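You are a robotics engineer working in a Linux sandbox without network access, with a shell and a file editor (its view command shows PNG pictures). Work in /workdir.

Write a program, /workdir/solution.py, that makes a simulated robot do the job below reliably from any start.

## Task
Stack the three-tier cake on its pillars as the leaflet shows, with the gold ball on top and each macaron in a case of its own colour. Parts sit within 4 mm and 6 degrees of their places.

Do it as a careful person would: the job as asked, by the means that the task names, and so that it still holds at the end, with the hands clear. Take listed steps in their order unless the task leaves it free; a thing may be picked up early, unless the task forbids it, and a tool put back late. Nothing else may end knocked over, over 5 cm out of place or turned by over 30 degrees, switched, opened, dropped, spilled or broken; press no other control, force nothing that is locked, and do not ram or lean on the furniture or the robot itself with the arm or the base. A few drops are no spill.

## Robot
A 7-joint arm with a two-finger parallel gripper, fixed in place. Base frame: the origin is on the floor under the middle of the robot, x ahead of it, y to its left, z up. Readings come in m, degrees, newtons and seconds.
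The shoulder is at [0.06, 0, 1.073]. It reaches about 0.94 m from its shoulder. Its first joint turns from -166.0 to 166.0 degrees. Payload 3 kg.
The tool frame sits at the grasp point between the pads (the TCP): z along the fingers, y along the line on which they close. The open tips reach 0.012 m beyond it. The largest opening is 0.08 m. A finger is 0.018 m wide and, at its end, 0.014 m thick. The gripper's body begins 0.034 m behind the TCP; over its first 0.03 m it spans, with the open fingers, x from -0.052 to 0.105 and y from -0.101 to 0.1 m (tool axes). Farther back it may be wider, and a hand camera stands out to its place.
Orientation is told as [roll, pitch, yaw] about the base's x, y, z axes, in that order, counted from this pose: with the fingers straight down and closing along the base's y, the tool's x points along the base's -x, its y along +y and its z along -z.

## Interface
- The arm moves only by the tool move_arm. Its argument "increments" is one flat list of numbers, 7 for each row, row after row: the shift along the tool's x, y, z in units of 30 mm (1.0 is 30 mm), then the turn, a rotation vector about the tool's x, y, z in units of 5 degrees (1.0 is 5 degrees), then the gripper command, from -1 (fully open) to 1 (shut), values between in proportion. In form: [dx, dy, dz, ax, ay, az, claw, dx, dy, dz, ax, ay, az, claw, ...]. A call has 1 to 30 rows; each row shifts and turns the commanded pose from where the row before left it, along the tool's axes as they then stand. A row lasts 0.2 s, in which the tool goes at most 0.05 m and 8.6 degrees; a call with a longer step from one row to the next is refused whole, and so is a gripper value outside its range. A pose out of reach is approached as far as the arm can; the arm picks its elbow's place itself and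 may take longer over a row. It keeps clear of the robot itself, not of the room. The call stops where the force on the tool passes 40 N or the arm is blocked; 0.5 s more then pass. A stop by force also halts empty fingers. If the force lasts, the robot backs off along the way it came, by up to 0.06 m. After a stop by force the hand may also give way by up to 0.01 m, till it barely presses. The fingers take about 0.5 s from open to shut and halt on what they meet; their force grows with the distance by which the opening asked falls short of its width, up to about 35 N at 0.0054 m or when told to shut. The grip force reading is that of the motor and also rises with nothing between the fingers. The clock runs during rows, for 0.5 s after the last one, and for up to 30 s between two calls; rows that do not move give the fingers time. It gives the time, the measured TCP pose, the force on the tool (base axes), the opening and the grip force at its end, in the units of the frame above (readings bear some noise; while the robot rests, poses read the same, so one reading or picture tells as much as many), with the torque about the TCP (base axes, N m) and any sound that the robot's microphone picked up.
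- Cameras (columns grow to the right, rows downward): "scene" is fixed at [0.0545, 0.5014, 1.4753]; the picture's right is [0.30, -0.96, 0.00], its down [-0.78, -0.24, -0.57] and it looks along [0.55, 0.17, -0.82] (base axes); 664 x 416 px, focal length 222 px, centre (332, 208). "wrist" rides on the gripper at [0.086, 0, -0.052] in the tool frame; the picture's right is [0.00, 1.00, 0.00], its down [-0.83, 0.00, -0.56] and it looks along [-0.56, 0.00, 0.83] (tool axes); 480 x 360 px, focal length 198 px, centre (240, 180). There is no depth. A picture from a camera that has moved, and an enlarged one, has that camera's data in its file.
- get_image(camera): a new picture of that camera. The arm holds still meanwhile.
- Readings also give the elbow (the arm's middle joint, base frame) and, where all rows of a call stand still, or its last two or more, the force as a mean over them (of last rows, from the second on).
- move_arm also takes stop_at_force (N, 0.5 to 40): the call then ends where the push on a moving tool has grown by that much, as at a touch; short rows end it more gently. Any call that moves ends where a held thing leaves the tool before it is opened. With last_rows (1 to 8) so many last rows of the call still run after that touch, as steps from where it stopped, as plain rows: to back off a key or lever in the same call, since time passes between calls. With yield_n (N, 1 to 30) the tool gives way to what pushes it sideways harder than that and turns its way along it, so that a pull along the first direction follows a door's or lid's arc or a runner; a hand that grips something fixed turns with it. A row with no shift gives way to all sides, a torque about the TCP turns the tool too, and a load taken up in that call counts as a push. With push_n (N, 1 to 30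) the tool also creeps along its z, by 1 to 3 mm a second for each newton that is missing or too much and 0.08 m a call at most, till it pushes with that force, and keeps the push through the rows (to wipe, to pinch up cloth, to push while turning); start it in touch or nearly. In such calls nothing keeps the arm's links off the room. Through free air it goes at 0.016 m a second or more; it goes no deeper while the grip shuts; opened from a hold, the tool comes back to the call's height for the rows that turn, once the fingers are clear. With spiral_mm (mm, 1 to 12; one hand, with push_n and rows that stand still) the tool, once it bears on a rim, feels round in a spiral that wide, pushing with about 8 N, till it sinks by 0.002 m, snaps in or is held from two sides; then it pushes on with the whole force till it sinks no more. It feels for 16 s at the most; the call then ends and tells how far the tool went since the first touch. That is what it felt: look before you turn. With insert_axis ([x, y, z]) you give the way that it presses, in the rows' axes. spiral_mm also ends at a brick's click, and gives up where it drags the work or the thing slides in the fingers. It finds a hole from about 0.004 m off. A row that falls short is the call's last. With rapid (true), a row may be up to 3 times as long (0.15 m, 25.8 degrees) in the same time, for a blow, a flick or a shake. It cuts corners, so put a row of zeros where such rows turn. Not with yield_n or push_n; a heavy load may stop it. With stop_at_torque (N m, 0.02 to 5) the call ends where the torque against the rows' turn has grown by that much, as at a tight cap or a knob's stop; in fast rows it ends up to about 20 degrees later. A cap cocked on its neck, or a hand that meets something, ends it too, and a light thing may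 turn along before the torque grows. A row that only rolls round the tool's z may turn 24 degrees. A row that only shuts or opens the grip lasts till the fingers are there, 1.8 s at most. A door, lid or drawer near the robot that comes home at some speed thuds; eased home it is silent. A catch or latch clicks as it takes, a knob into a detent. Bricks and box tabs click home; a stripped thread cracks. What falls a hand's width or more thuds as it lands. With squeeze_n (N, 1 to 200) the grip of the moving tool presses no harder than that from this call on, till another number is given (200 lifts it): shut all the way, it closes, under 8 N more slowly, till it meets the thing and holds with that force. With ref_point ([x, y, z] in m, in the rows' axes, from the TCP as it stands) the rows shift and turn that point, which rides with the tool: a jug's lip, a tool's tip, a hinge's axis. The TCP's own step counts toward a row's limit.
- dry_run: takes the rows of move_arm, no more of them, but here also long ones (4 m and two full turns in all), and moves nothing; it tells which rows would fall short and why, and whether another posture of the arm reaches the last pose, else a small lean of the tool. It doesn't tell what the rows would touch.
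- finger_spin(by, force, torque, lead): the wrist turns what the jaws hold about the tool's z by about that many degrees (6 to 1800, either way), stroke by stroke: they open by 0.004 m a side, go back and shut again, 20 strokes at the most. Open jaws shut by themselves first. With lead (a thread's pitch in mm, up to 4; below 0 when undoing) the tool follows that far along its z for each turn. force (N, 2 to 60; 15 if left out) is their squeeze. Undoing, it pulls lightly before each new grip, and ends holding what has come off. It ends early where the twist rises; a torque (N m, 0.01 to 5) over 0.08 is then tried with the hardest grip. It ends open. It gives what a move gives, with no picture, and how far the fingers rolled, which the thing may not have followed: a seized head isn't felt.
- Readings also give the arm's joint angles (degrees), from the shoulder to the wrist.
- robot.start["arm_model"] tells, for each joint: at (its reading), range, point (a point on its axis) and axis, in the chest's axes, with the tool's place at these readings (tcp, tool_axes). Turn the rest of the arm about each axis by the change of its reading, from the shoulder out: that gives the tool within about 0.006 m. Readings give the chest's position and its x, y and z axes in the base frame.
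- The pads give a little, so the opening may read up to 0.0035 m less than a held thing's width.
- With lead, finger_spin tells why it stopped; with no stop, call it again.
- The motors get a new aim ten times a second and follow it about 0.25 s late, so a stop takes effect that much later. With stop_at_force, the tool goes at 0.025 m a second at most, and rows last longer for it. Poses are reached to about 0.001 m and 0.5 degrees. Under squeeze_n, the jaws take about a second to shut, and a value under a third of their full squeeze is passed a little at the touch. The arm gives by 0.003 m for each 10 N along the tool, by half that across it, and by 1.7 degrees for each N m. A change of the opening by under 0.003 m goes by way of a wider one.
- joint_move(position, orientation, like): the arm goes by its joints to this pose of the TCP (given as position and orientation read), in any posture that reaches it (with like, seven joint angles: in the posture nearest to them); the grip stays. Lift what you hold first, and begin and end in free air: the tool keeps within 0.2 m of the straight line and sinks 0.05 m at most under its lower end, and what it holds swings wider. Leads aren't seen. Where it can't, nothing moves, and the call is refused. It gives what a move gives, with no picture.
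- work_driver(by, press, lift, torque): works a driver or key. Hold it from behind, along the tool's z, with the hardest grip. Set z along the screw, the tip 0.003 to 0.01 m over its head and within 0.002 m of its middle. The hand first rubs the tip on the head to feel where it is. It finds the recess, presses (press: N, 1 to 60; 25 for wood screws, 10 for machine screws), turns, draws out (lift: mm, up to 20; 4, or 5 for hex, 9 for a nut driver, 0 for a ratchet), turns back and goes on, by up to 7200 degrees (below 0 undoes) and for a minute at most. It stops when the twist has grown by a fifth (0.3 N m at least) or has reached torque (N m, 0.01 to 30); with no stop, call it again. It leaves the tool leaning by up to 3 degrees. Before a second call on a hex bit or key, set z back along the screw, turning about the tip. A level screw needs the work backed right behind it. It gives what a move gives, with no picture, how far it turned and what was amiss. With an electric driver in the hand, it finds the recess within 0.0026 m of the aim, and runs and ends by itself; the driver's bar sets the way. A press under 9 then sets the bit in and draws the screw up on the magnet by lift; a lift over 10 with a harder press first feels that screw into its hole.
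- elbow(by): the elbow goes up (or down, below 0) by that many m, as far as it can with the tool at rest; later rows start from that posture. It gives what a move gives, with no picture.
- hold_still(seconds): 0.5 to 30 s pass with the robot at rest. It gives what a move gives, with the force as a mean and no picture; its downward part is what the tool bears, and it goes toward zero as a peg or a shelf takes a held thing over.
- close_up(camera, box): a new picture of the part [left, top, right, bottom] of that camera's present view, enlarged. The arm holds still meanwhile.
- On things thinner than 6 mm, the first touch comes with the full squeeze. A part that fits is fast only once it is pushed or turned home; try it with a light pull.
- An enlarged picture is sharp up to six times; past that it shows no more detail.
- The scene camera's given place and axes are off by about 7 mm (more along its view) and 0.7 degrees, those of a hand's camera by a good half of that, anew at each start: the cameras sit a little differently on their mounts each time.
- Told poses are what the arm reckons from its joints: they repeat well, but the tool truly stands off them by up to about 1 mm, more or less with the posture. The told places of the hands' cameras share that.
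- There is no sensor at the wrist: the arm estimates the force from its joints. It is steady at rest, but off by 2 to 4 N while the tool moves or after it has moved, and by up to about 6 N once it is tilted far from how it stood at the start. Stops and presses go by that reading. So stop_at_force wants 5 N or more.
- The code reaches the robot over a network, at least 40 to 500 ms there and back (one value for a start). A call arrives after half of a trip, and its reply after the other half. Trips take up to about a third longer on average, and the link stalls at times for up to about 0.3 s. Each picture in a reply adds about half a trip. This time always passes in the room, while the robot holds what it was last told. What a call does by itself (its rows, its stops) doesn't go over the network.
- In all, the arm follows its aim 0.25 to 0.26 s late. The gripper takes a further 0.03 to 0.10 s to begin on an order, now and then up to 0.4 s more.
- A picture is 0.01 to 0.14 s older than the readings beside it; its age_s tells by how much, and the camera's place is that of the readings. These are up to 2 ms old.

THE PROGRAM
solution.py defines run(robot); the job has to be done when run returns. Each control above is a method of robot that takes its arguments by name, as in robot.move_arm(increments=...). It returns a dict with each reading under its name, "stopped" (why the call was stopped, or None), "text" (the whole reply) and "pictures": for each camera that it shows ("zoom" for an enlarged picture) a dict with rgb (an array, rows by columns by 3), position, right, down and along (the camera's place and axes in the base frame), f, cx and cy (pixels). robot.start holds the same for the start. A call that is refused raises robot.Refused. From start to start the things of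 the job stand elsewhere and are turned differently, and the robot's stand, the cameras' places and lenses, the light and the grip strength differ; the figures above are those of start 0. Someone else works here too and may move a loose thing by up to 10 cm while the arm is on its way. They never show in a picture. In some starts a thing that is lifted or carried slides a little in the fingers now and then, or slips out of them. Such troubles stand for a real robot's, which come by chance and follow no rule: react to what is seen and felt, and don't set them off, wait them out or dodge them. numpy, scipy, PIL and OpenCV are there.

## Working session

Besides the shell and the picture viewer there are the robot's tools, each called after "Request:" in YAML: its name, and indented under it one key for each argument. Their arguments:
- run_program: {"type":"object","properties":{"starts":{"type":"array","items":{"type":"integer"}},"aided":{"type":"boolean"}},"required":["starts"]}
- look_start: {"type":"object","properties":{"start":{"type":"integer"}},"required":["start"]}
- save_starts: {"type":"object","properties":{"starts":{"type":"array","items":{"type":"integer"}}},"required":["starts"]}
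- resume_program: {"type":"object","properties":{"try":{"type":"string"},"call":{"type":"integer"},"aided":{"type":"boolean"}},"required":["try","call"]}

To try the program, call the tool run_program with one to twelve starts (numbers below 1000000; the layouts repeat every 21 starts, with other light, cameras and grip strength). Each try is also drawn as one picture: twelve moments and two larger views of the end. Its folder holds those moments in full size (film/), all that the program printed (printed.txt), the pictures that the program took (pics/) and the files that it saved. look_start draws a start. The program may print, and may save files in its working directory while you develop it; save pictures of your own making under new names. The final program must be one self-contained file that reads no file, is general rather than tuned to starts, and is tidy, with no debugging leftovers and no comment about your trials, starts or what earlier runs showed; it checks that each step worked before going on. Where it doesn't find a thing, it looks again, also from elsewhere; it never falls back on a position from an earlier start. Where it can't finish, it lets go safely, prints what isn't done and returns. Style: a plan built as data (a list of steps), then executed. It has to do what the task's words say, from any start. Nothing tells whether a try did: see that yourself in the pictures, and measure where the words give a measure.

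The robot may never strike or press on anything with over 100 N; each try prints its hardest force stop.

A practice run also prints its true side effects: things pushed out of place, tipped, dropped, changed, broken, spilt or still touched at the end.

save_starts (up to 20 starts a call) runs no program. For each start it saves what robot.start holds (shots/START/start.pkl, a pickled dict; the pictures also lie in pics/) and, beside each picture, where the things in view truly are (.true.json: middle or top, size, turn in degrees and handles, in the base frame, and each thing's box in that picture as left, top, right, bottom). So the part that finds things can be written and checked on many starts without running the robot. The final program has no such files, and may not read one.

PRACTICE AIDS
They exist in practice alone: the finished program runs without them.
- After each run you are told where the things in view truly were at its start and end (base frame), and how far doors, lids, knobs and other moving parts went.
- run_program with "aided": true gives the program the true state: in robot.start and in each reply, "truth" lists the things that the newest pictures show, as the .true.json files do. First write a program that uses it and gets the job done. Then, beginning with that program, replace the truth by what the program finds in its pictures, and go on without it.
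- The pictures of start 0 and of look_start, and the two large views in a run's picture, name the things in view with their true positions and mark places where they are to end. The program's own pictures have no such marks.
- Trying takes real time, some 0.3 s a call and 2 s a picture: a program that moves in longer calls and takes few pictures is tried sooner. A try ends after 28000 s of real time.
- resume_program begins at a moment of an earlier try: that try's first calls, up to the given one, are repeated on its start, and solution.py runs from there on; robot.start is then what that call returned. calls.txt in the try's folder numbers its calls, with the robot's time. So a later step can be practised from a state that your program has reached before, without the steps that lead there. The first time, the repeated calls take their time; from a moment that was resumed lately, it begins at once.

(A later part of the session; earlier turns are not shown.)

```bash
cd /workdir; cat src/10_head.py src/20_vision.py
```

```text
"""Stacks the three-tier cake in the leaflet's order.

The hand camera is calibrated on the bottom tier's sockets, every part is measured just before it is
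gripped and again in the hand, and every placing is felt home and then checked in a picture.
Lengths are in metres, angles in degrees, and a part's origin is the middle of its underside.
"""
import itertools
from dataclasses import dataclass, field

import cv2
import numpy as np
from scipy.ndimage import gaussian_filter1d
from scipy.optimize import least_squares
from scipy.spatial.transform import Rotation

X, Y, Z = np.eye(3)

USUAL_COUNTER_HEIGHT = 0.74

BOARD_RADIUS, BOARD_TOP = 0.148, 0.012
CASE_CIRCLE, CASE_RADIUS, CASE_FLOOR, CASE_TOP, FIRST_CASE_ANGLE = 0.1173, 0.025, 0.013, 0.0185, 15.0
RIM_TOP, RIM_BOTTOM, RIM_WALL, PLATE_FLOOR = 0.030, 0.014, 0.003, 0.018
FOOT_RADIUS = 0.0115
MACARON_RADIUS, MACARON_HEIGHT = 0.0207, 0.024
BALL_RADIUS, BALL_CENTRE, STICK_RADIUS = 0.016, 0.056, 0.003
RACK_MIDDLE, RACK_HALF, RACK_TOP, RACK_FLOOR = -0.023, (0.112, 0.046), 0.031, 0.006
RACK_COLUMNS, RACK_ROW = (-0.069, -0.023, 0.023, 0.069), 0.027
COLOURS = ("pink", "teal", "yellow")

FINGER_TIP, FULL_OPENING = 0.012, 0.08
SHOULDER = np.array([0.06, 0.0, 1.073])


class Trouble(Exception):
    """An attempt at a step has failed."""


class Slipped(Trouble):
    """The held part has left the fingers."""


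# ---------------------------------------------------------------------------------------- geometry

def unit(v):
    return v / np.maximum(np.linalg.norm(v, axis=-1, keepdims=True), 1e-12)


def flat(v):
    return np.asarray(v) * [1.0, 1.0, 0.0]


def heading(angle):
    a = np.radians(angle)
    return np.stack([np.cos(a), np.sin(a), np.zeros_like(a)], axis=-1)


def bearing(v):
    return np.degrees(np.arctan2(v[..., 1], v[..., 0]))


def wrap(angle, period=360.0):
    return (angle + period / 2) % period - period / 2


def turn(axis, angle=1.0):
    return Rotation.from_rotvec(np.radians(angle) * np.asarray(axis, float)).as_matrix()


def turn_vector(R):
    return np.degrees(Rotation.from_matrix(R).as_rotvec())


def angle_between(a, b):
    return float(np.degrees(np.arccos(np.clip(unit(a) @ unit(b), -1.0, 1.0))))


def swing(a, b):
    """The smallest rotation that takes direction a to direction b."""
    return turn(unit(np.cross(a, b)), angle_between(a, b))


FINGERS_DOWN = np.diag([-1.0, 1.0, -1.0])


def hand_axes(yaw, pitch=0.0):
    """Fingers down and turned by yaw; a positive pitch raises the camera's side."""
    return turn(Z, yaw) @ FINGERS_DOWN @ turn(Y, pitch)


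class Pose:
    def __init__(self, p=(0.0, 0.0, 0.0), R=np.eye(3)):
        self.p, self.R = np.array(p, float), np.array(R, float)

    def __matmul__(self, other):
        return Pose(self.p + self.R @ other.p, self.R @ other.R)

    def __call__(self, points):
        return np.asarray(points) @ self.R.T + self.p

    @property
    def inverse(self):
        return Pose(-self.R.T @ self.p, self.R.T)

    @property
    def axis(self):
        return self.R[:, 2]

    @property
    def yaw(self):
        return float(bearing(swing(self.axis, Z) @ self.R[:, 0]))

    @property
    def lean(self):
        return angle_between(self.axis, Z)

    def shifted(self, shift):
        return Pose(self.p + shift, self.R)

    def turned(self, R, pivot):
        return Pose(pivot + R @ (self.p - pivot), R @ self.R)

    def toward(self, other, share):
        return Pose(self.p + share * (other.p - self.p), self.R @ turn(turn_vector(self.R.T @ other.R), share))

    def gap(self, other):
        """Distance and angle to another pose."""
        return float(np.linalg.norm(other.p - self.p)), float(np.linalg.norm(turn_vector(self.R.T @ other.R)))


def upright(p, yaw=0.0):
    return Pose(p, turn(Z, yaw))


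def circle(radius, z=0.0, count=48):
    return radius * heading(np.arange(count) * 360.0 / count) + z * Z


def square(radius, z=0.0):
    return circle(radius, z, 4)


CAMERA = Pose([0.086, 0.0, -0.052], np.array([[0, 1, 0], [-0.8274, 0, -0.5616], [-0.5616, 0, 0.8274]]).T)


def camera_at(position, axes):
    """The tool pose that puts the hand camera at a position."""
    return Pose(position - axes @ CAMERA.p, axes)


# ------------------------------------------------------------------------------------------ vision

TINTS = {"pink": (-20.0, 0.16, 28.0), "teal": (183.0, 0.33, 24.0), "yellow": (47.0, 0.33, 22.0),
         "blue": (232.0, 0.35, 28.0), "wood": (30.0, 0.16, 30.0)}


class Lens:
    """What is known of a camera beyond its told data: how it sits, and the counter's colour in it."""

    def __init__(self, white):
        self.mount, self.white = Pose(), np.array(white, np.float32)


class View:
    def __init__(self, picture, lens, opening=None):
        left, _, right = np.linalg.svd(np.column_stack([picture[k] for k in ("right", "down", "along")]))
        self.told, self.lens, self.opening = Pose(picture["position"], left @ right), lens, opening
        self.f, self.centre = picture["f"], np.array([picture["cx"], picture["cy"]]) - 0.5
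        self.rgb = np.asarray(picture["rgb"], np.float32)
        self.size = np.array(self.rgb.shape[1::-1])
        self.channels = {}

    @property
    def pose(self):
        return self.told @ self.lens.mount

    @property
    def tool(self):
        return self.told @ CAMERA.inverse

    def project(self, points):
        local = self.pose.inverse(points)
        return self.centre + self.f * local[..., :2] / np.maximum(local[..., 2:], 1e-3)

    def ray(self, pixels):
        xy = (np.asarray(pixels) - self.centre) / self.f
        return unit(np.concatenate([xy, np.ones_like(xy[..., :1])], axis=-1) @ self.pose.R.T)

    def pixel_size(self, point):
        return max(float(self.pose.inverse(point)[2]), 0.01) / self.f

    def channel(self, name):
        if name not in self.channels:
            self.channels[name] = self.work_out(name).astype(np.float32)
        return self.channels[name]

    def work_out(self, name):
        if name == "free":
            return self.clear_of_hand()
        colour = self.rgb / self.lens.white
        r, g, b = np.moveaxis(colour / (colour.sum(axis=2, keepdims=True) + 0.15), 2, 0)
        if name == "light":
            return np.log(colour.mean(axis=2) + 0.12)
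        if name == "warm":
            return 2 * (r - b)
        if name == "colour":
            return np.dstack([self.channel("light"), 3 * (r - g), 3 * (g - b)])
        hue, fullness, spread = TINTS[name]
        u, v = r - (g + b) / 2, 0.866 * (g - b)
        off = wrap(np.degrees(np.arctan2(v, u)) - hue) / spread
        return np.minimum(np.hypot(u, v) / fullness, 1.0) * np.exp(-off ** 4)

    def clear_of_hand(self):
        mask = np.ones(self.rgb.shape[:2], np.uint8)
        if self.opening is not None:
            pieces = [[(x, side * (self.opening / 2 + y), z) for x in (-0.011, 0.011) for z, inner, outer in pair
                       for y in (inner + 0.0005, outer + 0.0015)]
                      for pair in zip(FINGER_PROFILE, FINGER_PROFILE[1:]) for side in (-1, 1)]
            pieces.append(list(itertools.product((-0.02, 0.021), (-0.1, 0.1), (-0.033, -0.06))))
            for piece in pieces:
                cv2.fillConvexPoly(mask, np.int32(hull(self.project(self.tool(piece)))), 0)
        return mask

    def sample(self, name, pixels, border=cv2.BORDER_REPLICATE):
        grid = np.float32(pixels).reshape(len(pixels), -1, 2)
        values = cv2.remap(self.channel(name), grid, None, cv2.INTER_LINEAR, borderMode=border)
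        return values.reshape(pixels.shape[:-1] + values.shape[2:])

    def shows(self, pixels):
        return self.sample("free", pixels, cv2.BORDER_CONSTANT) > 0.99


def hull(pixels):
    return cv2.convexHull(np.float32(pixels))[:, 0]


def within(outline, pixels, margin=0.0):
    return np.array([cv2.pointPolygonTest(outline, (float(u), float(v)), True) > -margin for u, v in pixels], bool)


class Map:
    """A level grid on which pictures are laid out as seen from straight above."""

    def __init__(self, centre, half, step):
        self.step = step
        ticks = np.arange(-half, half + step / 2, step)
        self.points = np.dstack([*np.meshgrid(ticks, ticks), np.zeros((len(ticks),) * 2)]) + centre

    def draw(self, view, channel):
        """A channel of a view, and where the view shows the grid at all."""
        pixels = view.project(self.points)
        return view.sample(channel, pixels), view.shows(pixels).astype(np.float32)

    def ring(self, inner, outer):
        """A kernel that averages over a ring."""
        reach = int(outer / self.step) + 2
        r = np.hypot(*np.mgrid[-reach:reach + 1, -reach:reach + 1]) * self.step
        kernel = np.clip(np.minimum(r - inner if inner else 1.0, outer - r) / self.step + 0.5, 0, 1)
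        return np.float32(kernel / kernel.sum())

    def mean(self, image, inner, outer):
        return cv2.filter2D(np.float32(image), -1, self.ring(inner, outer), borderType=cv2.BORDER_CONSTANT)

    def at(self, image, points):
        cells = np.float32((points - self.points[0, 0])[..., :2] / self.step)
        return cv2.remap(np.float32(image), cells.reshape(len(cells), -1, 2), None, cv2.INTER_LINEAR).reshape(cells.shape[:-1])

    def peaks(self, score, least, apart, most=12):
        score, found = score.copy(), []
        while len(found) < most and score.max() > least:
            cell = np.unravel_index(score.argmax(), score.shape)
            found.append((self.points[cell], float(score[cell])))
            score[np.linalg.norm(self.points - self.points[cell], axis=2) < apart] = -np.inf
        return found


@dataclass
class Edge:
    """Points of a model's edge in one view; the channel falls along the normals, or is colour and just changes."""
    view: View
    points: np.ndarray
    normals: np.ndarray
    channel: str

    def where(self, keep):
        return Edge(self.view, self.points[keep], self.normals[keep], self.channel)

    def outside(self, pose, bodies, margin=0.0015):
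        """Leaves out what the given convex bodies (sets of points in the base frame) cover."""
        edge = self
        for body in bodies:
            pixels = self.view.project(pose(edge.points))
            edge = edge.where(~within(hull(self.view.project(body)), pixels, margin / self.view.pixel_size(pose.p)))
        return edge


def revolved(profile):
    return np.vstack([circle(radius, z, 60) for radius, z in profile])


def outline_edge(view, pose, body, channel, count=90):
    """The outline of a convex body."""
    pixels = view.project(pose(body))
    order = cv2.convexHull(np.float32(pixels), returnPoints=False)[:, 0]
    order = np.append(order, order[0])
    sides = np.diff(pixels[order], axis=0)
    marks = np.concatenate([[0.0], np.cumsum(np.linalg.norm(sides, axis=1))])
    places = (np.arange(count) + 0.5) / count * marks[-1]
    points = np.column_stack([np.interp(places, marks, body[order, k]) for k in range(3)])
    return Edge(view, points, unit(sides[np.searchsorted(marks, places) - 1][:, ::-1] * [1, -1]), channel)


def circle_edge(view, pose, centre, radius, channel, falls=1, count=48):
    """A circle round a model's upright; the channel falls outward (1) or inward (-1)."""
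    out = circle(1.0, 0.0, count)
    points = centre + radius * out
    pixels = view.project(pose(points))
    normals = unit((view.project(pose(points + 1e-4 * np.cross(Z, out))) - pixels)[:, ::-1] * [1, -1])
    sign = np.sign(np.sum(normals * (view.project(pose(points + 1e-4 * out)) - pixels), axis=1))
    return Edge(view, points, falls * sign[:, None] * normals, channel)


def step_across(edge, pixels, gap):
    """How strongly the picture changes across an edge, for any number of placings of it."""
    before, after = (edge.view.sample(edge.channel, pixels + side * gap * edge.normals) for side in (-1, 1))
    return np.linalg.norm(before - after, axis=-1) if edge.channel == "colour" else before - after


def trace(edge, pose, reach):
    """Looks across an edge for where the picture has it: the pixels found and their weights."""
    view, size = edge.view, edge.view.pixel_size(pose(edge.points).mean(axis=0))
    pixels = view.project(pose(edge.points))
    span = max(reach / size, 2.5)
    ticks = np.arange(-int(2 * span) - 6, int(2 * span) + 7) / 2
    lines = pixels[:, None] + ticks[:, None] * edge.normals[:, None]
    along = (edge.normals[:, ::-1] * [1, -1])[:, None]
    profile = sum(view.sample(edge.channel, lines + k * along) for k in (-2, -1, 0, 1, 2)) / 5
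    slope = -2 * gaussian_filter1d(profile, 2.4, axis=1, order=1, mode="nearest")
    slope = np.linalg.norm(slope, axis=2) if edge.channel == "colour" else slope
    peaked = (slope >= np.roll(slope, 1, axis=1)) & (slope >= np.roll(slope, -1, axis=1)) & (np.abs(ticks) <= span)
    worth = np.sqrt(np.maximum(slope, 0)) * np.exp(-0.5 * (ticks / span) ** 2) * peaked
    best, rows = np.clip(worth.argmax(axis=1), 1, len(ticks) - 2), np.arange(len(pixels))
    a, b, c = (slope[rows, best + k] for k in (-1, 0, 1))
    offsets = ticks[best] + np.clip(0.25 * (a - c) / np.minimum(a - 2 * b + c, -1e-9), -0.25, 0.25)
    found = pixels + offsets[:, None] * edge.normals
    weights = np.clip((b - 0.004) / 0.03, 0, 1) * (worth.max(axis=1) > 0) * view.shows(found)
    return found, weights, size


def visible(edges, pose):
    edges = [e.where(e.view.shows(e.view.project(pose(e.points)))) for e in edges if len(e.points)]
    return [e for e in edges if len(e.points)]


def misses(pose, traces):
    """Weighted distances, in millimetres, between a model's edges and those traced."""
    return np.concatenate([1e3 * size * np.sqrt(weights)
                           * np.sum((edge.view.project(pose(edge.points)) - found) * edge.normals, axis=1)
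                           for edge, (found, weights, size) in traces])


@dataclass
class Fit:
    pose: Pose
    support: float


def nudged(pose, change, pivot, frame):
    """Shifts (mm) and turns (degrees) a pose about one of its own points, along a frame's axes."""
    return pose.turned(turn(frame @ change[3:]), pose(pivot)).shifted(frame @ change[:3] / 1e3)


def fit(edges_of, views, guess, spread, reaches, pivot=np.zeros(3), frame=np.eye(3), start=None):
    """Fits a model to its edges; spread tells how far (mm, degrees) it may be from the guess in each freedom."""
    spread = np.array(spread, float)
    free = spread > 0
    change = np.zeros(6) if start is None else np.array(start, float)

    def pose_of(values):
        change[free] = values
        return nudged(guess, change, pivot, frame)

    pose, support = pose_of(change[free]), 0.0
    for reach in reaches:
        edges = visible([edge for view in views for edge in edges_of(view, pose)], pose)
        if sum(len(edge.points) for edge in edges) < 12:
            return Fit(pose, 0.0)
        traces = [(edge, trace(edge, pose, reach)) for edge in edges]
        near = max(0.2 * reach * 1e3, 0.5e3 * min(size for _, (_, _, size) in traces))

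        def residuals(values):
            d = misses(pose_of(values), traces) / near
            return np.concatenate([0.6 * np.sign(d) * np.sqrt(np.log1p(d * d)), values / spread[free]])

        pose = pose_of(least_squares(residuals, change[free], max_nfev=12, diff_step=None, x_scale=1.0).x)
        support = float(np.mean(np.concatenate([
            (weights > 0.15) & (np.abs(np.sum((edge.view.project(pose(edge.points)) - found) * edge.normals, axis=1))
                                < max(1.0, 0.0006 / size)) for edge, (found, weights, size) in traces])))
    return Fit(pose, support)


def search(edges_of, views, guess, ranges, gap, pivot=np.zeros(3), frame=np.eye(3), most=3):
    """The changes (mm, degrees) out of a grid at which a model's edges meet the most contrast."""
    changes = np.array(list(itertools.product(*ranges)), float)
    turns = Rotation.from_rotvec(np.radians(changes[:, 3:] @ frame.T)).as_matrix()
    score = np.zeros(len(changes))
    for edge in (edge for view in views for edge in edges_of(view, guess) if len(edge.points)):
        edge = edge.where(slice(None, None, 2))
        arms = (guess(edge.points) - guess(pivot)) @ turns.transpose(0, 2, 1)
        pixels = edge.view.project(arms + (guess(pivot) + changes[:, :3] @ frame.T / 1e3)[:, None])
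        steps = step_across(edge, pixels, max(gap / edge.view.pixel_size(guess(pivot)), 1.0))
        score += np.sum(np.tanh(steps / 0.35) * edge.view.shows(pixels), axis=1)
    steps = np.array([np.ptp(r) / (len(r) - 1) if len(r) > 1 else 1.0 for r in ranges])
    best = []
    while len(best) < most and np.isfinite(score.max()):
        best.append(changes[score.argmax()])
        score[np.abs((changes - best[-1]) / steps).max(axis=1) < 2.5] = -np.inf
    return best


def span(reach, step):
    return np.arange(-np.floor(reach / step), np.floor(reach / step) + 1) * step
```

```bash
cd /workdir; cat src/25_models.py src/30_motion.py src/40_find.py
```

```text
# ------------------------------------------------------------------------------------------ shapes

@dataclass(frozen=True)
class TierShape:
    radius: float
    height: float
    socket_circle: float
    ring: tuple
    socket_depth: float
    rim: float = 0.0

    @property
    def sockets(self):
        return square(self.socket_circle, self.height)[:4 if self.socket_circle else 1]

    @property
    def cake(self):
        return revolved([(self.radius, PLATE_FLOOR), (self.radius, self.height - 0.003), (self.radius - 0.003, self.height)])

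    def socket_edges(self, view, pose):
        return [circle_edge(view, pose, centre, radius, "warm", falls, 32)
                for centre in self.sockets for radius, falls in zip(self.ring, (-1, 1))]

    def rim_edges(self, view, pose):
        eye = pose.inverse(view.pose.p)
        behind = self.cake[(self.cake - self.height / 2 * Z) @ flat(eye) > -1]
        edges = []
        for radius, falls in ((self.rim, 1), (self.rim - RIM_WALL, -1)):
            edge = circle_edge(view, pose, (RIM_TOP - 0.001) * Z, radius, "light", falls, 120)
            far = flat(edge.points) @ flat(eye) < self.radius * np.linalg.norm(flat(eye))
            edges += [edge.where(~far), edge.where(far).outside(pose, [pose(behind)])]
        wall = circle_edge(view, pose, (RIM_BOTTOM + 0.0005) * Z, self.rim, "colour", 1, 120)
        facing = np.sum(unit(flat(wall.points)) * unit(eye - wall.points), axis=1) > 0.25
        return edges + [wall.where(facing)]

    def edges(self, view, pose):
        steep = unit(view.pose.p - pose(self.height * Z)) @ pose.axis > 0.3
        return self.rim_edges(view, pose) + (self.socket_edges(view, pose) if steep else [])


BOTTOM = TierShape(0.09, 0.072, 0.0467, (0.0097, 0.0113), 0.060)
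MIDDLE = TierShape(0.059, 0.068, 0.034, (0.0086, 0.0106), 0.050, rim=0.082)
TOP = TierShape(0.0365, 0.060, 0.0, (0.0045, 0.0065), 0.040, rim=0.058)


# --------------------------------------------------------------------------------------- clearance

class Drum:
    """An upright cylinder to keep clear of."""

    def __init__(self, base, radius, height):
        self.base, self.radius, self.height = np.array(base), radius, height

    def distance(self, points):
        d = points - self.base
        side = np.hypot(d[..., 0], d[..., 1]) - self.radius
        above = d[..., 2] - self.height
        return np.hypot(np.maximum(side, 0), np.maximum(above, 0)) + np.minimum(np.maximum(side, above), 0)


class Block:
    """A box to keep clear of."""

    def __init__(self, pose, half):
        self.local, self.half = pose.inverse, np.array(half)

    def distance(self, points):
        d = np.abs(self.local(points)) - self.half
        return np.linalg.norm(np.maximum(d, 0), axis=-1) + np.minimum(d.max(axis=-1), 0)


def box_skin(xs, ys, zs, spacing):
    axes = [np.linspace(lo, hi, max(2, int(np.ceil((hi - lo) / spacing)) + 1)) for lo, hi in (xs, ys, zs)]
    grid = np.array(list(itertools.product(*axes)))
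    return grid[((grid == grid.min(axis=0)) | (grid == grid.max(axis=0))).any(axis=1)]


HAND_SKIN = np.vstack([
    box_skin((-0.019, 0.019), (-0.1, 0.1), (-0.046, -0.034), 0.0125),
    box_skin((-0.031, 0.031), (-0.103, 0.103), (-0.12, -0.075), 0.035),
    box_skin((-0.024, 0.024), (-0.102, 0.102), (-0.075, -0.06), 0.03),
    box_skin((-0.053, -0.028), (-0.016, 0.016), (-0.085, -0.044), 0.016),
    box_skin((0.072, 0.11), (-0.016, 0.016), (-0.083, -0.046), 0.019),
    box_skin((0.03, 0.072), (-0.006, 0.006), (-0.095, -0.07), 0.02),
    box_skin((-0.045, 0.045), (-0.1, 0.1), (-0.17, -0.12), 0.05),
])
FINGER_PROFILE = [(0.012, 0.0, 0.014), (0.003, 0.0, 0.014), (-0.006, 0.0, 0.014),
                  (-0.015, 0.011, 0.021), (-0.024, 0.01, 0.026), (-0.034, 0.01, 0.026)]


def finger_skin(opening):
    return np.array([(x, side * (opening / 2 + y), z) for z, inner, outer in FINGER_PROFILE
                     for y in (inner, outer) for x in (-0.009, 0.0, 0.009) for side in (-1, 1)])


def clearance(points, obstacles):
    """The least distance of each set of points (the last two axes) from the obstacles."""
    least = np.full(points.shape[:-2], np.inf)
    for obstacle in obstacles:
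        least = np.minimum(least, obstacle.distance(points).min(axis=-1))
    return least


def placed(poses, points):
    return np.array([pose(points) for pose in poses])


# -------------------------------------------------------------------------------------- kinematics

class Kinematics:
    """Estimates the elbow-up posture for tool poses, to rank them before the robot is asked."""

    LINK_RADIUS = 0.068

    def __init__(self, start):
        model, chest = start["arm_model"], np.array(start["chest position"])
        self.rest = np.radians(model["at"])
        self.points = np.array(model["point"]) + chest
        self.axes = unit(np.array(model["axis"]))
        self.tool = Pose(np.array(model["tcp"]) + chest, np.array(model["tool_axes"]).T)
        self.low, self.high = np.radians(np.array(model["range"]) + [6.0, -6.0]).T
        self.low[3] = np.radians(38.0)

    def forward(self, q):
        R, t = np.tile(np.eye(3), (len(q), 1, 1)), np.zeros((len(q), 3))
        points, axes = [], []
        for j in range(7):
            points.append(R @ self.points[j] + t)
            axes.append(R @ self.axes[j])
            R = R @ Rotation.from_rotvec(np.outer(q[:, j] - self.rest[j], self.axes[j])).as_matrix()
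            t = points[-1] - R @ self.points[j]
        return R @ self.tool.p + t, R @ self.tool.R, np.stack(points, axis=1), np.stack(axes, axis=1)

    def solve(self, poses):
        """Joint angles, whether each pose is reached, and points along the forearm and wrist."""
        goal_p, goal_R = np.array([p.p for p in poses]), np.array([p.R for p in poses])
        usual = np.array([[polar(p)[0], 25.0, 0.0, 110.0, 0.0, 50.0, -polar(p)[3]] for p in poses])
        usual = np.radians(usual)
        q = np.clip(usual, self.low, self.high)
        weight = np.array([1.0, 1.0, 0.5, 1.0, 1.0, 1.0, 1.0])
        for _ in range(30):
            p, R, points, axes = self.forward(q)
            error = np.hstack([goal_p - p, 0.3 * Rotation.from_matrix(goal_R @ R.transpose(0, 2, 1)).as_rotvec()])
            J = np.concatenate([np.cross(axes, p[:, None] - points), 0.3 * axes], axis=2) * weight[:, None]
            gain = np.linalg.solve(J.transpose(0, 2, 1) @ J + 4e-4 * np.eye(6), error[..., None])
            q = np.clip(q + np.clip((J @ gain)[..., 0] * weight, -0.3, 0.3), self.low, self.high)
        elbow, wrist, flange = points[:, 3], points[:, 4], p - 0.2 * R[:, :, 2]
        links = [elbow + share * (wrist - elbow) for share in (0.2, 0.4, 0.6, 0.8, 1.0)] + [flange]
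        return np.degrees(q), np.linalg.norm(error, axis=1) < 0.002, np.stack(links, axis=1)

    def strain(self, q):
        """Grows as a posture nears a joint's limit, full stretch or the wrist's singular line."""
        room = np.minimum(q - np.degrees(self.low), np.degrees(self.high) - q)
        return (np.square(np.maximum(1 - room / 25, 0)).sum(axis=1)
                + np.square(np.maximum(1 - q[:, 5] / 25, 0)) + np.square(q[:, 4] / 110))


def polar(pose):
    """Azimuth, radius and height round the shoulder, the wrist's twist, and the tool's lean."""
    azimuth = float(bearing(pose.p - SHOULDER))
    R = turn(Z, -azimuth) @ pose.R
    lean = swing(-Z, R[:, 2])
    twist = wrap(bearing(-(lean.T @ R)[:, 0]) - 45.0) + 45.0
    return np.array([azimuth, np.linalg.norm(flat(pose.p - SHOULDER)), pose.p[2], twist, *turn_vector(lean)])


def from_polar(values):
    azimuth, radius, height, twist = values[:4]
    return Pose(flat(SHOULDER) + radius * heading(azimuth) + height * Z,
                turn(Z, azimuth) @ turn(values[4:]) @ hand_axes(twist))


def line(start, goal, step=0.02):
    distance, angle = start.gap(goal)
    count = max(1, int(np.ceil(max(distance / step, angle / 10))))
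    return [start.toward(goal, k / count) for k in range(1, count + 1)]


def sweep(start, goal):
    """A way round the shoulder on which the wrist doesn't wind past its limits."""
    a, b = polar(start), polar(goal)
    count = max(1, int(np.ceil(max(start.gap(goal)[0] / 0.025, np.abs(b - a)[3:].max() / 8))))
    return [from_polar(a + (b - a) * k / count) for k in range(1, count + 1)]


# --------------------------------------------------------------------------------------------- arm

class Arm:
    """Moves the tool along lists of poses and keeps track of the pose last commanded."""

    def __init__(self, robot):
        self.robot = robot
        self.kinematics = Kinematics(robot.start)
        self.claw = max(-1.0, 1 - 2 * robot.start["opening"] / FULL_OPENING)
        self.holding = False
        self.read(robot.start)
        self.aim, self.readings = self.pose, 1

    def read(self, reply):
        R = Rotation.from_euler("xyz", reply["orientation"], degrees=True).as_matrix()
        self.pose = Pose(reply["position"], R @ FINGERS_DOWN)
        self.opening, self.force = reply["opening"], np.array(reply["ft_force"])

    def rows(self, path):
        return [float(v) for a, b in zip([self.aim] + path, path)
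                for v in (*(a.R.T @ (b.p - a.p) / 0.03), *(turn_vector(a.R.T @ b.R) / 5), self.claw)]

    def can_follow(self, path):
        picks = np.unique(np.linspace(0, len(path) - 1, 30).round().astype(int))
        try:
            return "would fall short" not in self.robot.dry_run(increments=self.rows([path[k] for k in picks]))
        except self.robot.Refused:
            return False

    def paced(self, path, speed):
        """One pose for each row, starting and ending gently."""
        knots = [self.aim] + path
        efforts = [max(d / (0.2 * speed), a / min(8.0, 50 * speed), 1e-9)
                   for d, a in (p.gap(q) for p, q in zip(knots, path))]
        marks = np.concatenate([[0.0], np.cumsum(efforts)])
        count = int(np.ceil(marks[-1])) + (2 if marks[-1] > 1 else 0)
        pace = np.minimum(np.minimum(np.arange(1, count + 1), np.arange(count, 0, -1)), 2.5) if count > 3 else np.ones(count)
        places = np.interp(np.cumsum(pace) / pace.sum() * marks[-1], marks, np.arange(len(knots)))
        return [knots[min(int(s), len(path) - 1)].toward(knots[min(int(s), len(path) - 1) + 1], s - min(int(s), len(path) - 1))
                for s in places]

    def follow(self, path, speed=0.18, rest=0, **options):
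        """Runs through the poses; gives the reason where the robot stopped early."""
        poses = self.paced(path, speed)
        poses += [poses[-1]] * rest
        for first in range(0, len(poses), 30):
            chunk = poses[first:first + 30]
            reply = self.robot.move_arm(increments=self.rows(chunk), **options)
            self.read(reply)
            if reply["stopped"]:
                self.aim, self.readings = self.pose, 1
                if self.holding and self.opening < 0.0015:
                    raise Slipped("it slipped from the fingers")
                return reply["stopped"]
            self.aim = chunk[-1]
        self.readings = min(self.readings + 1, 4)
        self.aim = self.aim.toward(self.pose, 1.0 if self.aim.gap(self.pose)[0] > 0.004 else 1 / self.readings)
        return None

    def move(self, path, speed=0.18, rest=0):
        stopped = self.follow(path, speed, rest)
        if stopped:
            raise Trouble(f"the arm was stopped: {stopped}")

    def touch(self, goal, force, speed=0.025):
        """Goes straight toward a pose and tells whether the tool met something first."""
        return self.follow([goal], speed, stop_at_force=force) is not None

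    def jump(self, goal):
        like = self.kinematics.solve([goal])[0][0]
        angles = Rotation.from_matrix(goal.R @ FINGERS_DOWN).as_euler("xyz", degrees=True)
        try:
            reply = self.robot.joint_move(position=goal.p.tolist(), orientation=angles.tolist(), like=like.tolist())
        except self.robot.Refused as reason:
            raise Trouble(f"no posture reaches the pose: {reason}")
        self.read(reply)
        self.aim, self.readings = self.pose, 1
        if reply["stopped"]:
            raise Trouble(f"the arm was stopped: {reply['stopped']}")

    def set_opening(self, width, **options):
        self.claw = float(np.clip(1 - 2 * width / FULL_OPENING, -1, 1))
        self.read(self.robot.move_arm(increments=self.rows([self.aim]), **options))


# ----------------------------------------------------------------------------------------- finders

def spot_cake(view, counter):
    """Where a large blue disc stands on gold, roughly."""
    chart = Map(SHOULDER * [1, 1, 0] + (counter + 0.05) * Z, 1.0, 0.005)
    blue, shown = chart.draw(view, "blue")
    gold = chart.draw(view, "yellow")[0] * shown
    score = np.minimum(chart.mean(blue * shown > 0.5, 0, 0.08), 1.5 * chart.mean(gold > 0.5, 0.095, 0.16))
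    return [p for p, _ in chart.peaks(score, 0.22, 0.3, 1)]


def socket_pattern(shape, view, centre, reach):
    """The best place and turn near a centre for a tier's four dark, gold-ringed sockets."""
    chart = Map(centre + shape.height * Z, reach + 0.07, 0.0008)
    (light, shown), warm = chart.draw(view, "light"), chart.draw(view, "warm")[0]
    inner, outer = shape.ring
    darkness = np.tanh(chart.mean(light, inner, outer + 0.002) - chart.mean(light, 0, inner - 0.0025))
    gold = np.tanh(2 * (chart.mean(warm, inner, outer) - chart.mean(warm, 0, inner - 0.001)))
    score = cv2.GaussianBlur((darkness + gold) * shown, (0, 0), 1.5)
    places = Map(centre, reach, 0.0012).points
    sums = np.array([np.sqrt(np.maximum(chart.at(score, places[:, :, None] + shape.sockets @ turn(Z, yaw).T), 0)).mean(axis=2)
                     for yaw in range(0, 90, 2)])
    k, row, column = np.unravel_index(sums.argmax(), sums.shape)
    return upright(places[row, column], 2.0 * k)


def calibrate(lens, views, cake):
    """Finds how the hand camera sits, and with it the bottom tier, from views of the sockets."""
    def apply(values):
        lens.mount = Pose(values[:3] / 1e3, turn(values[3:6]))
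        return nudged(cake, np.r_[values[6:9], 0, 0, values[9]], np.zeros(3), np.eye(3))

    traces = []
    for view in views:
        rough = socket_pattern(BOTTOM, view, cake.p, 0.03)
        rough = upright(rough.p, cake.yaw + wrap(rough.yaw - cake.yaw, 90))
        seen = fit(BOTTOM.socket_edges, [view], rough, (9, 9, 9, 1, 1, 3), (0.002, 0.0012, 0.0007))
        if seen.support > 0.6:
            traces += [(edge, trace(edge, seen.pose, 0.0006))
                       for edge in visible(BOTTOM.socket_edges(view, seen.pose), seen.pose)]
    if len({id(edge.view) for edge, _ in traces}) < 4:
        raise Trouble("the bottom tier's sockets aren't clear in the pictures")
    prior = np.array([4, 4, 4, 0.4, 0.4, 0.4, 50, 50, 50, 10])
    values = np.zeros(10)
    for near in (5.0, 0.4):
        values = least_squares(lambda v: np.r_[misses(apply(v), traces), 0.3 * v / prior], values,
                               loss="soft_l1", f_scale=near).x
    cake = apply(values)
    if np.median(np.abs(misses(cake, traces))) > 0.5:
        raise Trouble("the views of the bottom tier disagree")
    return cake


def counter_colour(view, centre):
    points = np.vstack([circle(radius, 0.0, 120) for radius in np.arange(0.165, 0.25, 0.01)]) + centre
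    pixels = view.project(points)
    u, v = pixels[view.shows(pixels)].round().astype(int).T
    colours = view.rgb[v, u]
    colours = colours[colours.sum(axis=1) > np.percentile(colours.sum(axis=1), 35)]
    return np.median(colours, axis=0)
```

```bash
cd /workdir; for f in dev/base.py dev/off.py dev/t_cal.py dev/collect.py dev/util.py dev/mont.py; do echo "#### $f"; cat $f; done; nproc; free -g
```

```text
#### dev/base.py
import numpy as np, cv2, time
from scipy.spatial.transform import Rotation as Rot
R0=np.diag([-1.,1.,-1.])
def rot(axis,deg):
    a=np.array(axis,float); return Rot.from_rotvec(a/np.linalg.norm(a)*np.radians(deg)).as_matrix()
def ori2R(o): return Rot.from_euler('xyz',o,degrees=True).as_matrix()@R0
def R2ori(R): return Rot.from_matrix(R@R0).as_euler('xyz',degrees=True)
def down(yaw,pitch=0,roll=0): return rot([0,0,1],yaw)@R0@rot([0,1,0],pitch)@rot([1,0,0],roll)
class Arm:
    verbose=True
    def __init__(s,robot):
        s.r=robot; s.last=robot.start; s.claw=-1.; s.upd(robot.start)
    def upd(s,r):
        s.last=r
        if 'position' in r:
            s.p=np.array(r['position']); s.R=ori2R(r['orientation'])
        return r
    def rows(s,p0,Ra,p,R,step=.04,turn=7.5):
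        rv=Rot.from_matrix(Ra.T@R).as_rotvec()
        n=int(max(1,np.ceil(np.linalg.norm(p-p0)/step),np.ceil(np.degrees(np.linalg.norm(rv))/turn)))
        out=[]
        for i in range(n):
            Ri=Ra@Rot.from_rotvec(rv*i/n).as_matrix()
            out.append(list(Ri.T@(p-p0)/n/.03)+list(np.degrees(rv)/n/5)+[s.claw])
        return out
    def go(s,p,R=None,step=.04,turn=7.5,**kw):
        R=s.R if R is None else R
        rows=s.rows(s.p,s.R,np.array(p,float),R,step,turn)
        for i in range(0,len(rows),30):
            t=time.time()
            r=s.upd(s.r.move_arm(increments=[float(x) for row in rows[i:i+30] for x in row],**kw))
            if r['stopped']: break
        if s.verbose: print('go',np.round(p,4),'err mm',np.round((s.p-p)*1e3,1),'deg',round(np.degrees(Rot.from_matrix(s.R.T@R).magnitude()),2),r['stopped'],'F',r['ft_force'],'T',r['ft_torque'],'op',r['opening'],r['grip_force'],'q',r['joint angles'],'t',r['time_s'])
        return r
    def grip(s,w,n=1,**kw):
        s.claw=float(np.clip(1-w/.04,-1,1))
        r=s.upd(s.r.move_arm(increments=[0,0,0,0,0,0,s.claw]*n,**kw)); print('grip',w,r['opening'],r['grip_force'],r['ft_force'],r['stopped']); return r
    def look(s,cam='wrist'):
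        r=s.r.get_image(camera=cam); s.lastlook=r; return r['pictures'][cam]
    def zoom(s,c,P,half,cam='wrist'):
        u=proj(c,P); d=(np.array(P)-c['position'])@np.array(c['along']); h=half*c['f']/d
        H,W=c['rgb'].shape[:2]
        h=min(max(h,H/12),H/2); w=h*W/H; u=[np.clip(u[0],w,W-w),np.clip(u[1],h,H-h)]; b=[u[0]-w,u[1]-h,u[0]+w,u[1]+h]
        return s.r.close_up(camera=cam,box=[int(round(x)) for x in b])['pictures']['zoom']
def proj(c,P):
    d=np.array(P,float)-c['position']; z=d@np.array(c['along'])
    return np.stack([c['cx']+c['f']*(d@np.array(c['right']))/z,c['cy']+c['f']*(d@np.array(c['down']))/z],-1)
def truth(r,name): return [t for t in r['truth'] if name in t['name']]
CAM=np.array([.086,0,-.052])
def campose(c,yaw,pitch):
    R=down(yaw,pitch); return np.array(c)-R@CAM,R

def aim(P,d,yaw,tilt):
    """camera at distance d from P, looking at it, view tilted from vertical by tilt"""
    R=down(yaw,34.1-tilt); al=R@np.array([-.5616,0,.8274]); c=np.array(P)-d*al
    return c-R@CAM,R
def rimR(az,al,sgn):
    u=np.array([np.cos(np.radians(az)),np.sin(np.radians(az)),0]); Z=np.array([0,0,1.]); a=np.radians(al)
    z=-(Z*np.cos(a)+u*np.sin(a)); y=sgn*(u*np.cos(a)-Z*np.sin(a)); return np.stack([np.cross(y,z),y,z],1),u
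def tr(r,name): return [(t['centre'],t['yaw'],t['tilt']) for t in truth(r,name)]
#### dev/off.py
import sys,glob,json,time,pickle; sys.path.insert(0,'/workdir/dev')
for f in sorted(glob.glob('/workdir/src/[1-8]*.py')): exec(compile(open(f).read(),f,'exec'))
import util
from mont import mont
np.set_printoptions(precision=4,suppress=True,linewidth=170)
def truth0(s): return json.load(open(f'/workdir/shots/{s}/pics/000_scene.true.json'))['things']
def overlay(view,edges,pose,scale=1,col=(0,255,0),im=None):
    if im is None: im=cv2.resize(np.uint8(view.rgb[:,:,::-1]),None,fx=scale,fy=scale,interpolation=cv2.INTER_CUBIC)
    for e in visible(edges,pose):
        for u in view.project(pose(e.points)): cv2.circle(im,tuple(np.int32(((u+.5)*scale-.5)*8)),6,col,-1,cv2.LINE_AA,3)
    return im
#### dev/t_cal.py
exec(open('/workdir/dev/off.py').read())
out={}
for s in (0,1,3,4,5,6,7,8):
    fs=sorted(glob.glob(f'runs/009_start{s}/pics/*.png')); t=time.time()
    pics=[util.load(f) for f in fs]
    lens=Lens(np.median(pics[1]['rgb'].reshape(-1,3),0)); V=[View(p,lens,.08) for p in pics[1:]]
    sv=View(pics[0],Lens(np.median(pics[0]['rgb'].reshape(-1,3),0)))
    a=spot_cake(sv,.74); b=spot_cake(V[0],.74); c=spot_cake(V[4],.74)[0]
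    lens.white=counter_colour(V[4],flat(c)+.74*Z)
    for v in V: v.channels={}
    rough=socket_pattern(BOTTOM,V[5],flat(c)+.74*Z,.04)
    cake=calibrate(lens,V[-5:],rough)
    print(s,a,b,c,'|',cake.p,round(cake.yaw,2),lens.mount.p*1e3,turn_vector(lens.mount.R).round(2),lens.white,round(time.time()-t,1))
    out[s]=(lens.mount.p,lens.mount.R,lens.white,cake.p,cake.yaw)
    st=[]
    for th in truth0(s):
        if 'tier' in th['name'] or 'long' in th['name']: continue
        P=np.array(th['centre']); P[2]=th['foot_top_z'][1] if 'choc' not in th['name'] else P[2]
        if 'short' in th['name']:
            if st and any(x[0]=='short' for x in st): continue
        if 'choc' in th['name']: P=P+heading(th['yaw']-90)*.02+[0,0,.005]
        for v in V[6:10]:
            u=v.project(P[None])
            if v.shows(u)[0]:
                col=v.rgb[int(u[0,1]+.5),int(u[0,0]+.5)]/lens.white; r,g,b_=col/(col.sum()+.15); uu,vv=r-(g+b_)/2,.866*(g-b_)
                st.append((th['name'][:5].strip(),int(np.degrees(np.arctan2(vv,uu))),round(float(np.hypot(uu,vv)),2))); break
    P=np.mean([t['centre'] for t in truth0(s) if 'pillar' in t['name']],0); P[2]=.771; v=V[7]; u=v.project(P[None]); col=v.rgb[int(u[0,1]+.5),int(u[0,0]+.5)]/lens.white; r,g,b_=col/(col.sum()+.15); uu,vv=r-(g+b_)/2,.866*(g-b_)
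    print('    ',sorted(st),'wood',int(np.degrees(np.arctan2(vv,uu))),round(float(np.hypot(uu,vv)),2))
pickle.dump(out,open('/tmp/cals.pkl','wb'))
#### dev/collect.py
def run(robot):
    import time
    arm=Arm(robot); t0=time.time()
    T=robot.start['truth']
    L=np.array([t['centre'] for t in T if 'pillar' in t['name']]).mean(0); M=[t['centre'] for t in T if t['name']=='middle tier'][0]
    def go(goal):
        path=sweep(arm.aim,goal); q,ok,_=arm.kinematics.solve([goal]); can=arm.can_follow(path)
        if can: arm.move(path,rest=2)
        r=robot.hold_still(seconds=.5)
        print(ok[0],can,q[0].round(),np.round(r['joint angles']),np.round(np.array(arm.pose.gap(goal))*[1e3,1],1)); return can
    arm.move([arm.aim.shifted(Z*(1.1-arm.aim.p[2]))])
    c=(L+M)/2+heading(225)*.06; az=float(bearing(c-SHOULDER))
    go(camera_at(flat(c)+1.18*Z,hand_axes(az,22)))
    p=robot.get_image(camera='wrist')['pictures']['wrist']; im=p['rgb'].astype(float)
    m=((im[...,2]>1.4*im[...,0]+10)&(im[...,2]>1.2*im[...,1])).astype(np.uint8); m=cv2.morphologyEx(m,cv2.MORPH_CLOSE,np.ones((5,5),np.uint8))
    cs=max(cv2.findContours(m,0,1)[0],key=cv2.contourArea); (u,v),_=cv2.minEnclosingCircle(cs)
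    d=(u-240)/p['f']*p['right']+(v-180)/p['f']*p['down']+p['along']; B=p['position']+d*(.812-p['position'][2])/d[2]; print('B',B.round(3))
    az=float(bearing(B-SHOULDER)); rad=np.linalg.norm(flat(B-SHOULDER)); e=heading(az); n=heading(az+90)
    for s,o in ((.27,0),(0,.04),(-.27,.1),(-.35,-.08)):
        c=flat(B)+n*s+e*o; r=np.linalg.norm(flat(c-SHOULDER)); c=flat(SHOULDER)+unit(flat(c-SHOULDER))*min(r,.6)
        if go(camera_at(c+1.2*Z,hand_axes(az,18))):
            robot.get_image(camera='wrist'); robot.close_up(camera='wrist',box=[100,20,380,230])
    for tw,pitch,off in ((0,30,0),(0,-12,.22),(90,10,.1),(170,0,.12),(-85,10,.1)):
        R=hand_axes(az+tw,pitch); c=B+.27*Z-heading(az+tw)*off
        if go(camera_at(c,R)):
            q=(arm.pose@CAMERA).inverse(B); u=240+198*q[0]/q[2]; v=180+198*q[1]/q[2]; h=198*.085/q[2]
            robot.close_up(camera='wrist',box=[int(u-h*4/3),int(max(0,v-h)),int(u+h*4/3),int(v+h)])
    print('real',time.time()-t0)
#### dev/util.py
import json,glob,cv2,numpy as np
from scipy.spatial.transform import Rotation as Rot
def load(f):
    c=json.load(open(f[:-4]+'.json')); c={k:(np.array(v) if isinstance(v,list) else v) for k,v in c.items()}
    c['rgb']=cv2.imread(f)[:,:,::-1].copy(); c['file']=f; return c
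def axes(c):
    A=np.stack([c['right'],c['down'],c['along']],1); u,_,v=np.linalg.svd(A); return u@v
def fix(c,x):
    A=axes(c); d=dict(c); d['position']=c['position']+A@x[:3]; B=A@Rot.from_rotvec(x[3:6]).as_matrix()
    d['right'],d['down'],d['along']=B.T; return d
def proj(c,P):
    d=np.array(P,float)-c['position']; z=d@c['along']
    return np.stack([c['cx']+c['f']*(d@c['right'])/z,c['cy']+c['f']*(d@c['down'])/z],-1)
def ray(c,u):
    u=np.array(u,float); d=(u[...,:1]-c['cx'])/c['f']*c['right']+(u[...,1:]-c['cy'])/c['f']*c['down']+c['along']; return d/np.linalg.norm(d,axis=-1,keepdims=True)
def onz(c,u,z):
    d=ray(c,u); return c['position']+d*((z-c['position'][2])/d[...,2:])
#### dev/mont.py
import cv2,sys,numpy as np
def mont(files,out,cols=2,scale=1.0,label=True):
    ims=[cv2.imread(f) if isinstance(f,str) else f for f in files]
    ims=[cv2.resize(i,None,fx=scale,fy=scale,interpolation=cv2.INTER_CUBIC if scale>1 else cv2.INTER_AREA) for i in ims]
    h=max(i.shape[0] for i in ims); w=max(i.shape[1] for i in ims)
    rows=(len(ims)+cols-1)//cols
    M=np.zeros((rows*h,cols*w,3),np.uint8)
    for k,i in enumerate(ims):
        if label and isinstance(files[k],str):
            cv2.putText(i,files[k].split('/')[-1][:-4],(3,12),0,.4,(0,255,255),1)
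        M[k//cols*h:k//cols*h+i.shape[0],k%cols*w:k%cols*w+i.shape[1]]=i
    cv2.imwrite(out,M)
if __name__=='__main__':
    mont(sys.argv[4:],sys.argv[1],int(sys.argv[2]),float(sys.argv[3]))
2
               total        used        free      shared  buff/cache   available
Mem:               3           0           3           0           0           3
Swap:              0           0           0
```

View /workdir/start0/pics/000_scene.png

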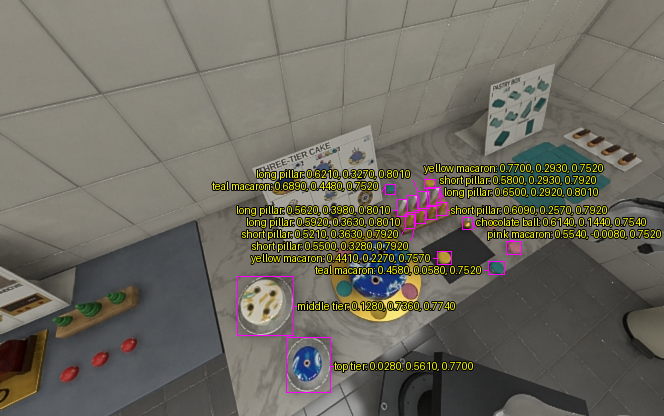

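```bash
cd /workdir; ls runs/009_start0/pics/*.png; python3 dev/mont.py /tmp/m.png 4 0.8 $(ls runs/009_start0/pics/*.png | tail -n +2); python3 -c "
import cv2,glob
for f in sorted(glob.glob('runs/009_start0/pics/*.png')): print(f, cv2.imread(f).shape)"
```

```text
runs/009_start0/pics/000_scene.png
runs/009_start0/pics/000_wrist.png
runs/009_start0/pics/006_wrist.png
runs/009_start0/pics/011_wrist.png
runs/009_start0/pics/012_zoom.png
runs/009_start0/pics/016_wrist.png
runs/009_start0/pics/017_zoom.png
runs/009_start0/pics/022_wrist.png
runs/009_start0/pics/023_zoom.png
runs/009_start0/pics/027_wrist.png
runs/009_start0/pics/028_zoom.png
runs/009_start0/pics/033_zoom.png
runs/009_start0/pics/037_zoom.png
runs/009_start0/pics/042_zoom.png
runs/009_start0/pics/047_zoom.png
runs/009_start0/pics/053_zoom.png
runs/009_start0/pics/000_scene.png (416, 664, 3)
runs/009_start0/pics/000_wrist.png (360, 480, 3)
runs/009_start0/pics/006_wrist.png (360, 480, 3)
runs/009_start0/pics/011_wrist.png (360, 480, 3)
runs/009_start0/pics/012_zoom.png (360, 480, 3)
runs/009_start0/pics/016_wrist.png (360, 480, 3)
runs/009_start0/pics/017_zoom.png (360, 480, 3)
runs/009_start0/pics/022_wrist.png (360, 480, 3)
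runs/009_start0/pics/023_zoom.png (360, 480, 3)
runs/009_start0/pics/027_wrist.png (360, 480, 3)
runs/009_start0/pics/028_zoom.png (360, 480, 3)
runs/009_start0/pics/033_zoom.png (360, 480, 3)
runs/009_start0/pics/037_zoom.png (360, 480, 3)
runs/009_start0/pics/042_zoom.png (360, 480, 3)
runs/009_start0/pics/047_zoom.png (360, 480, 3)
runs/009_start0/pics/053_zoom.png (360, 480, 3)
```

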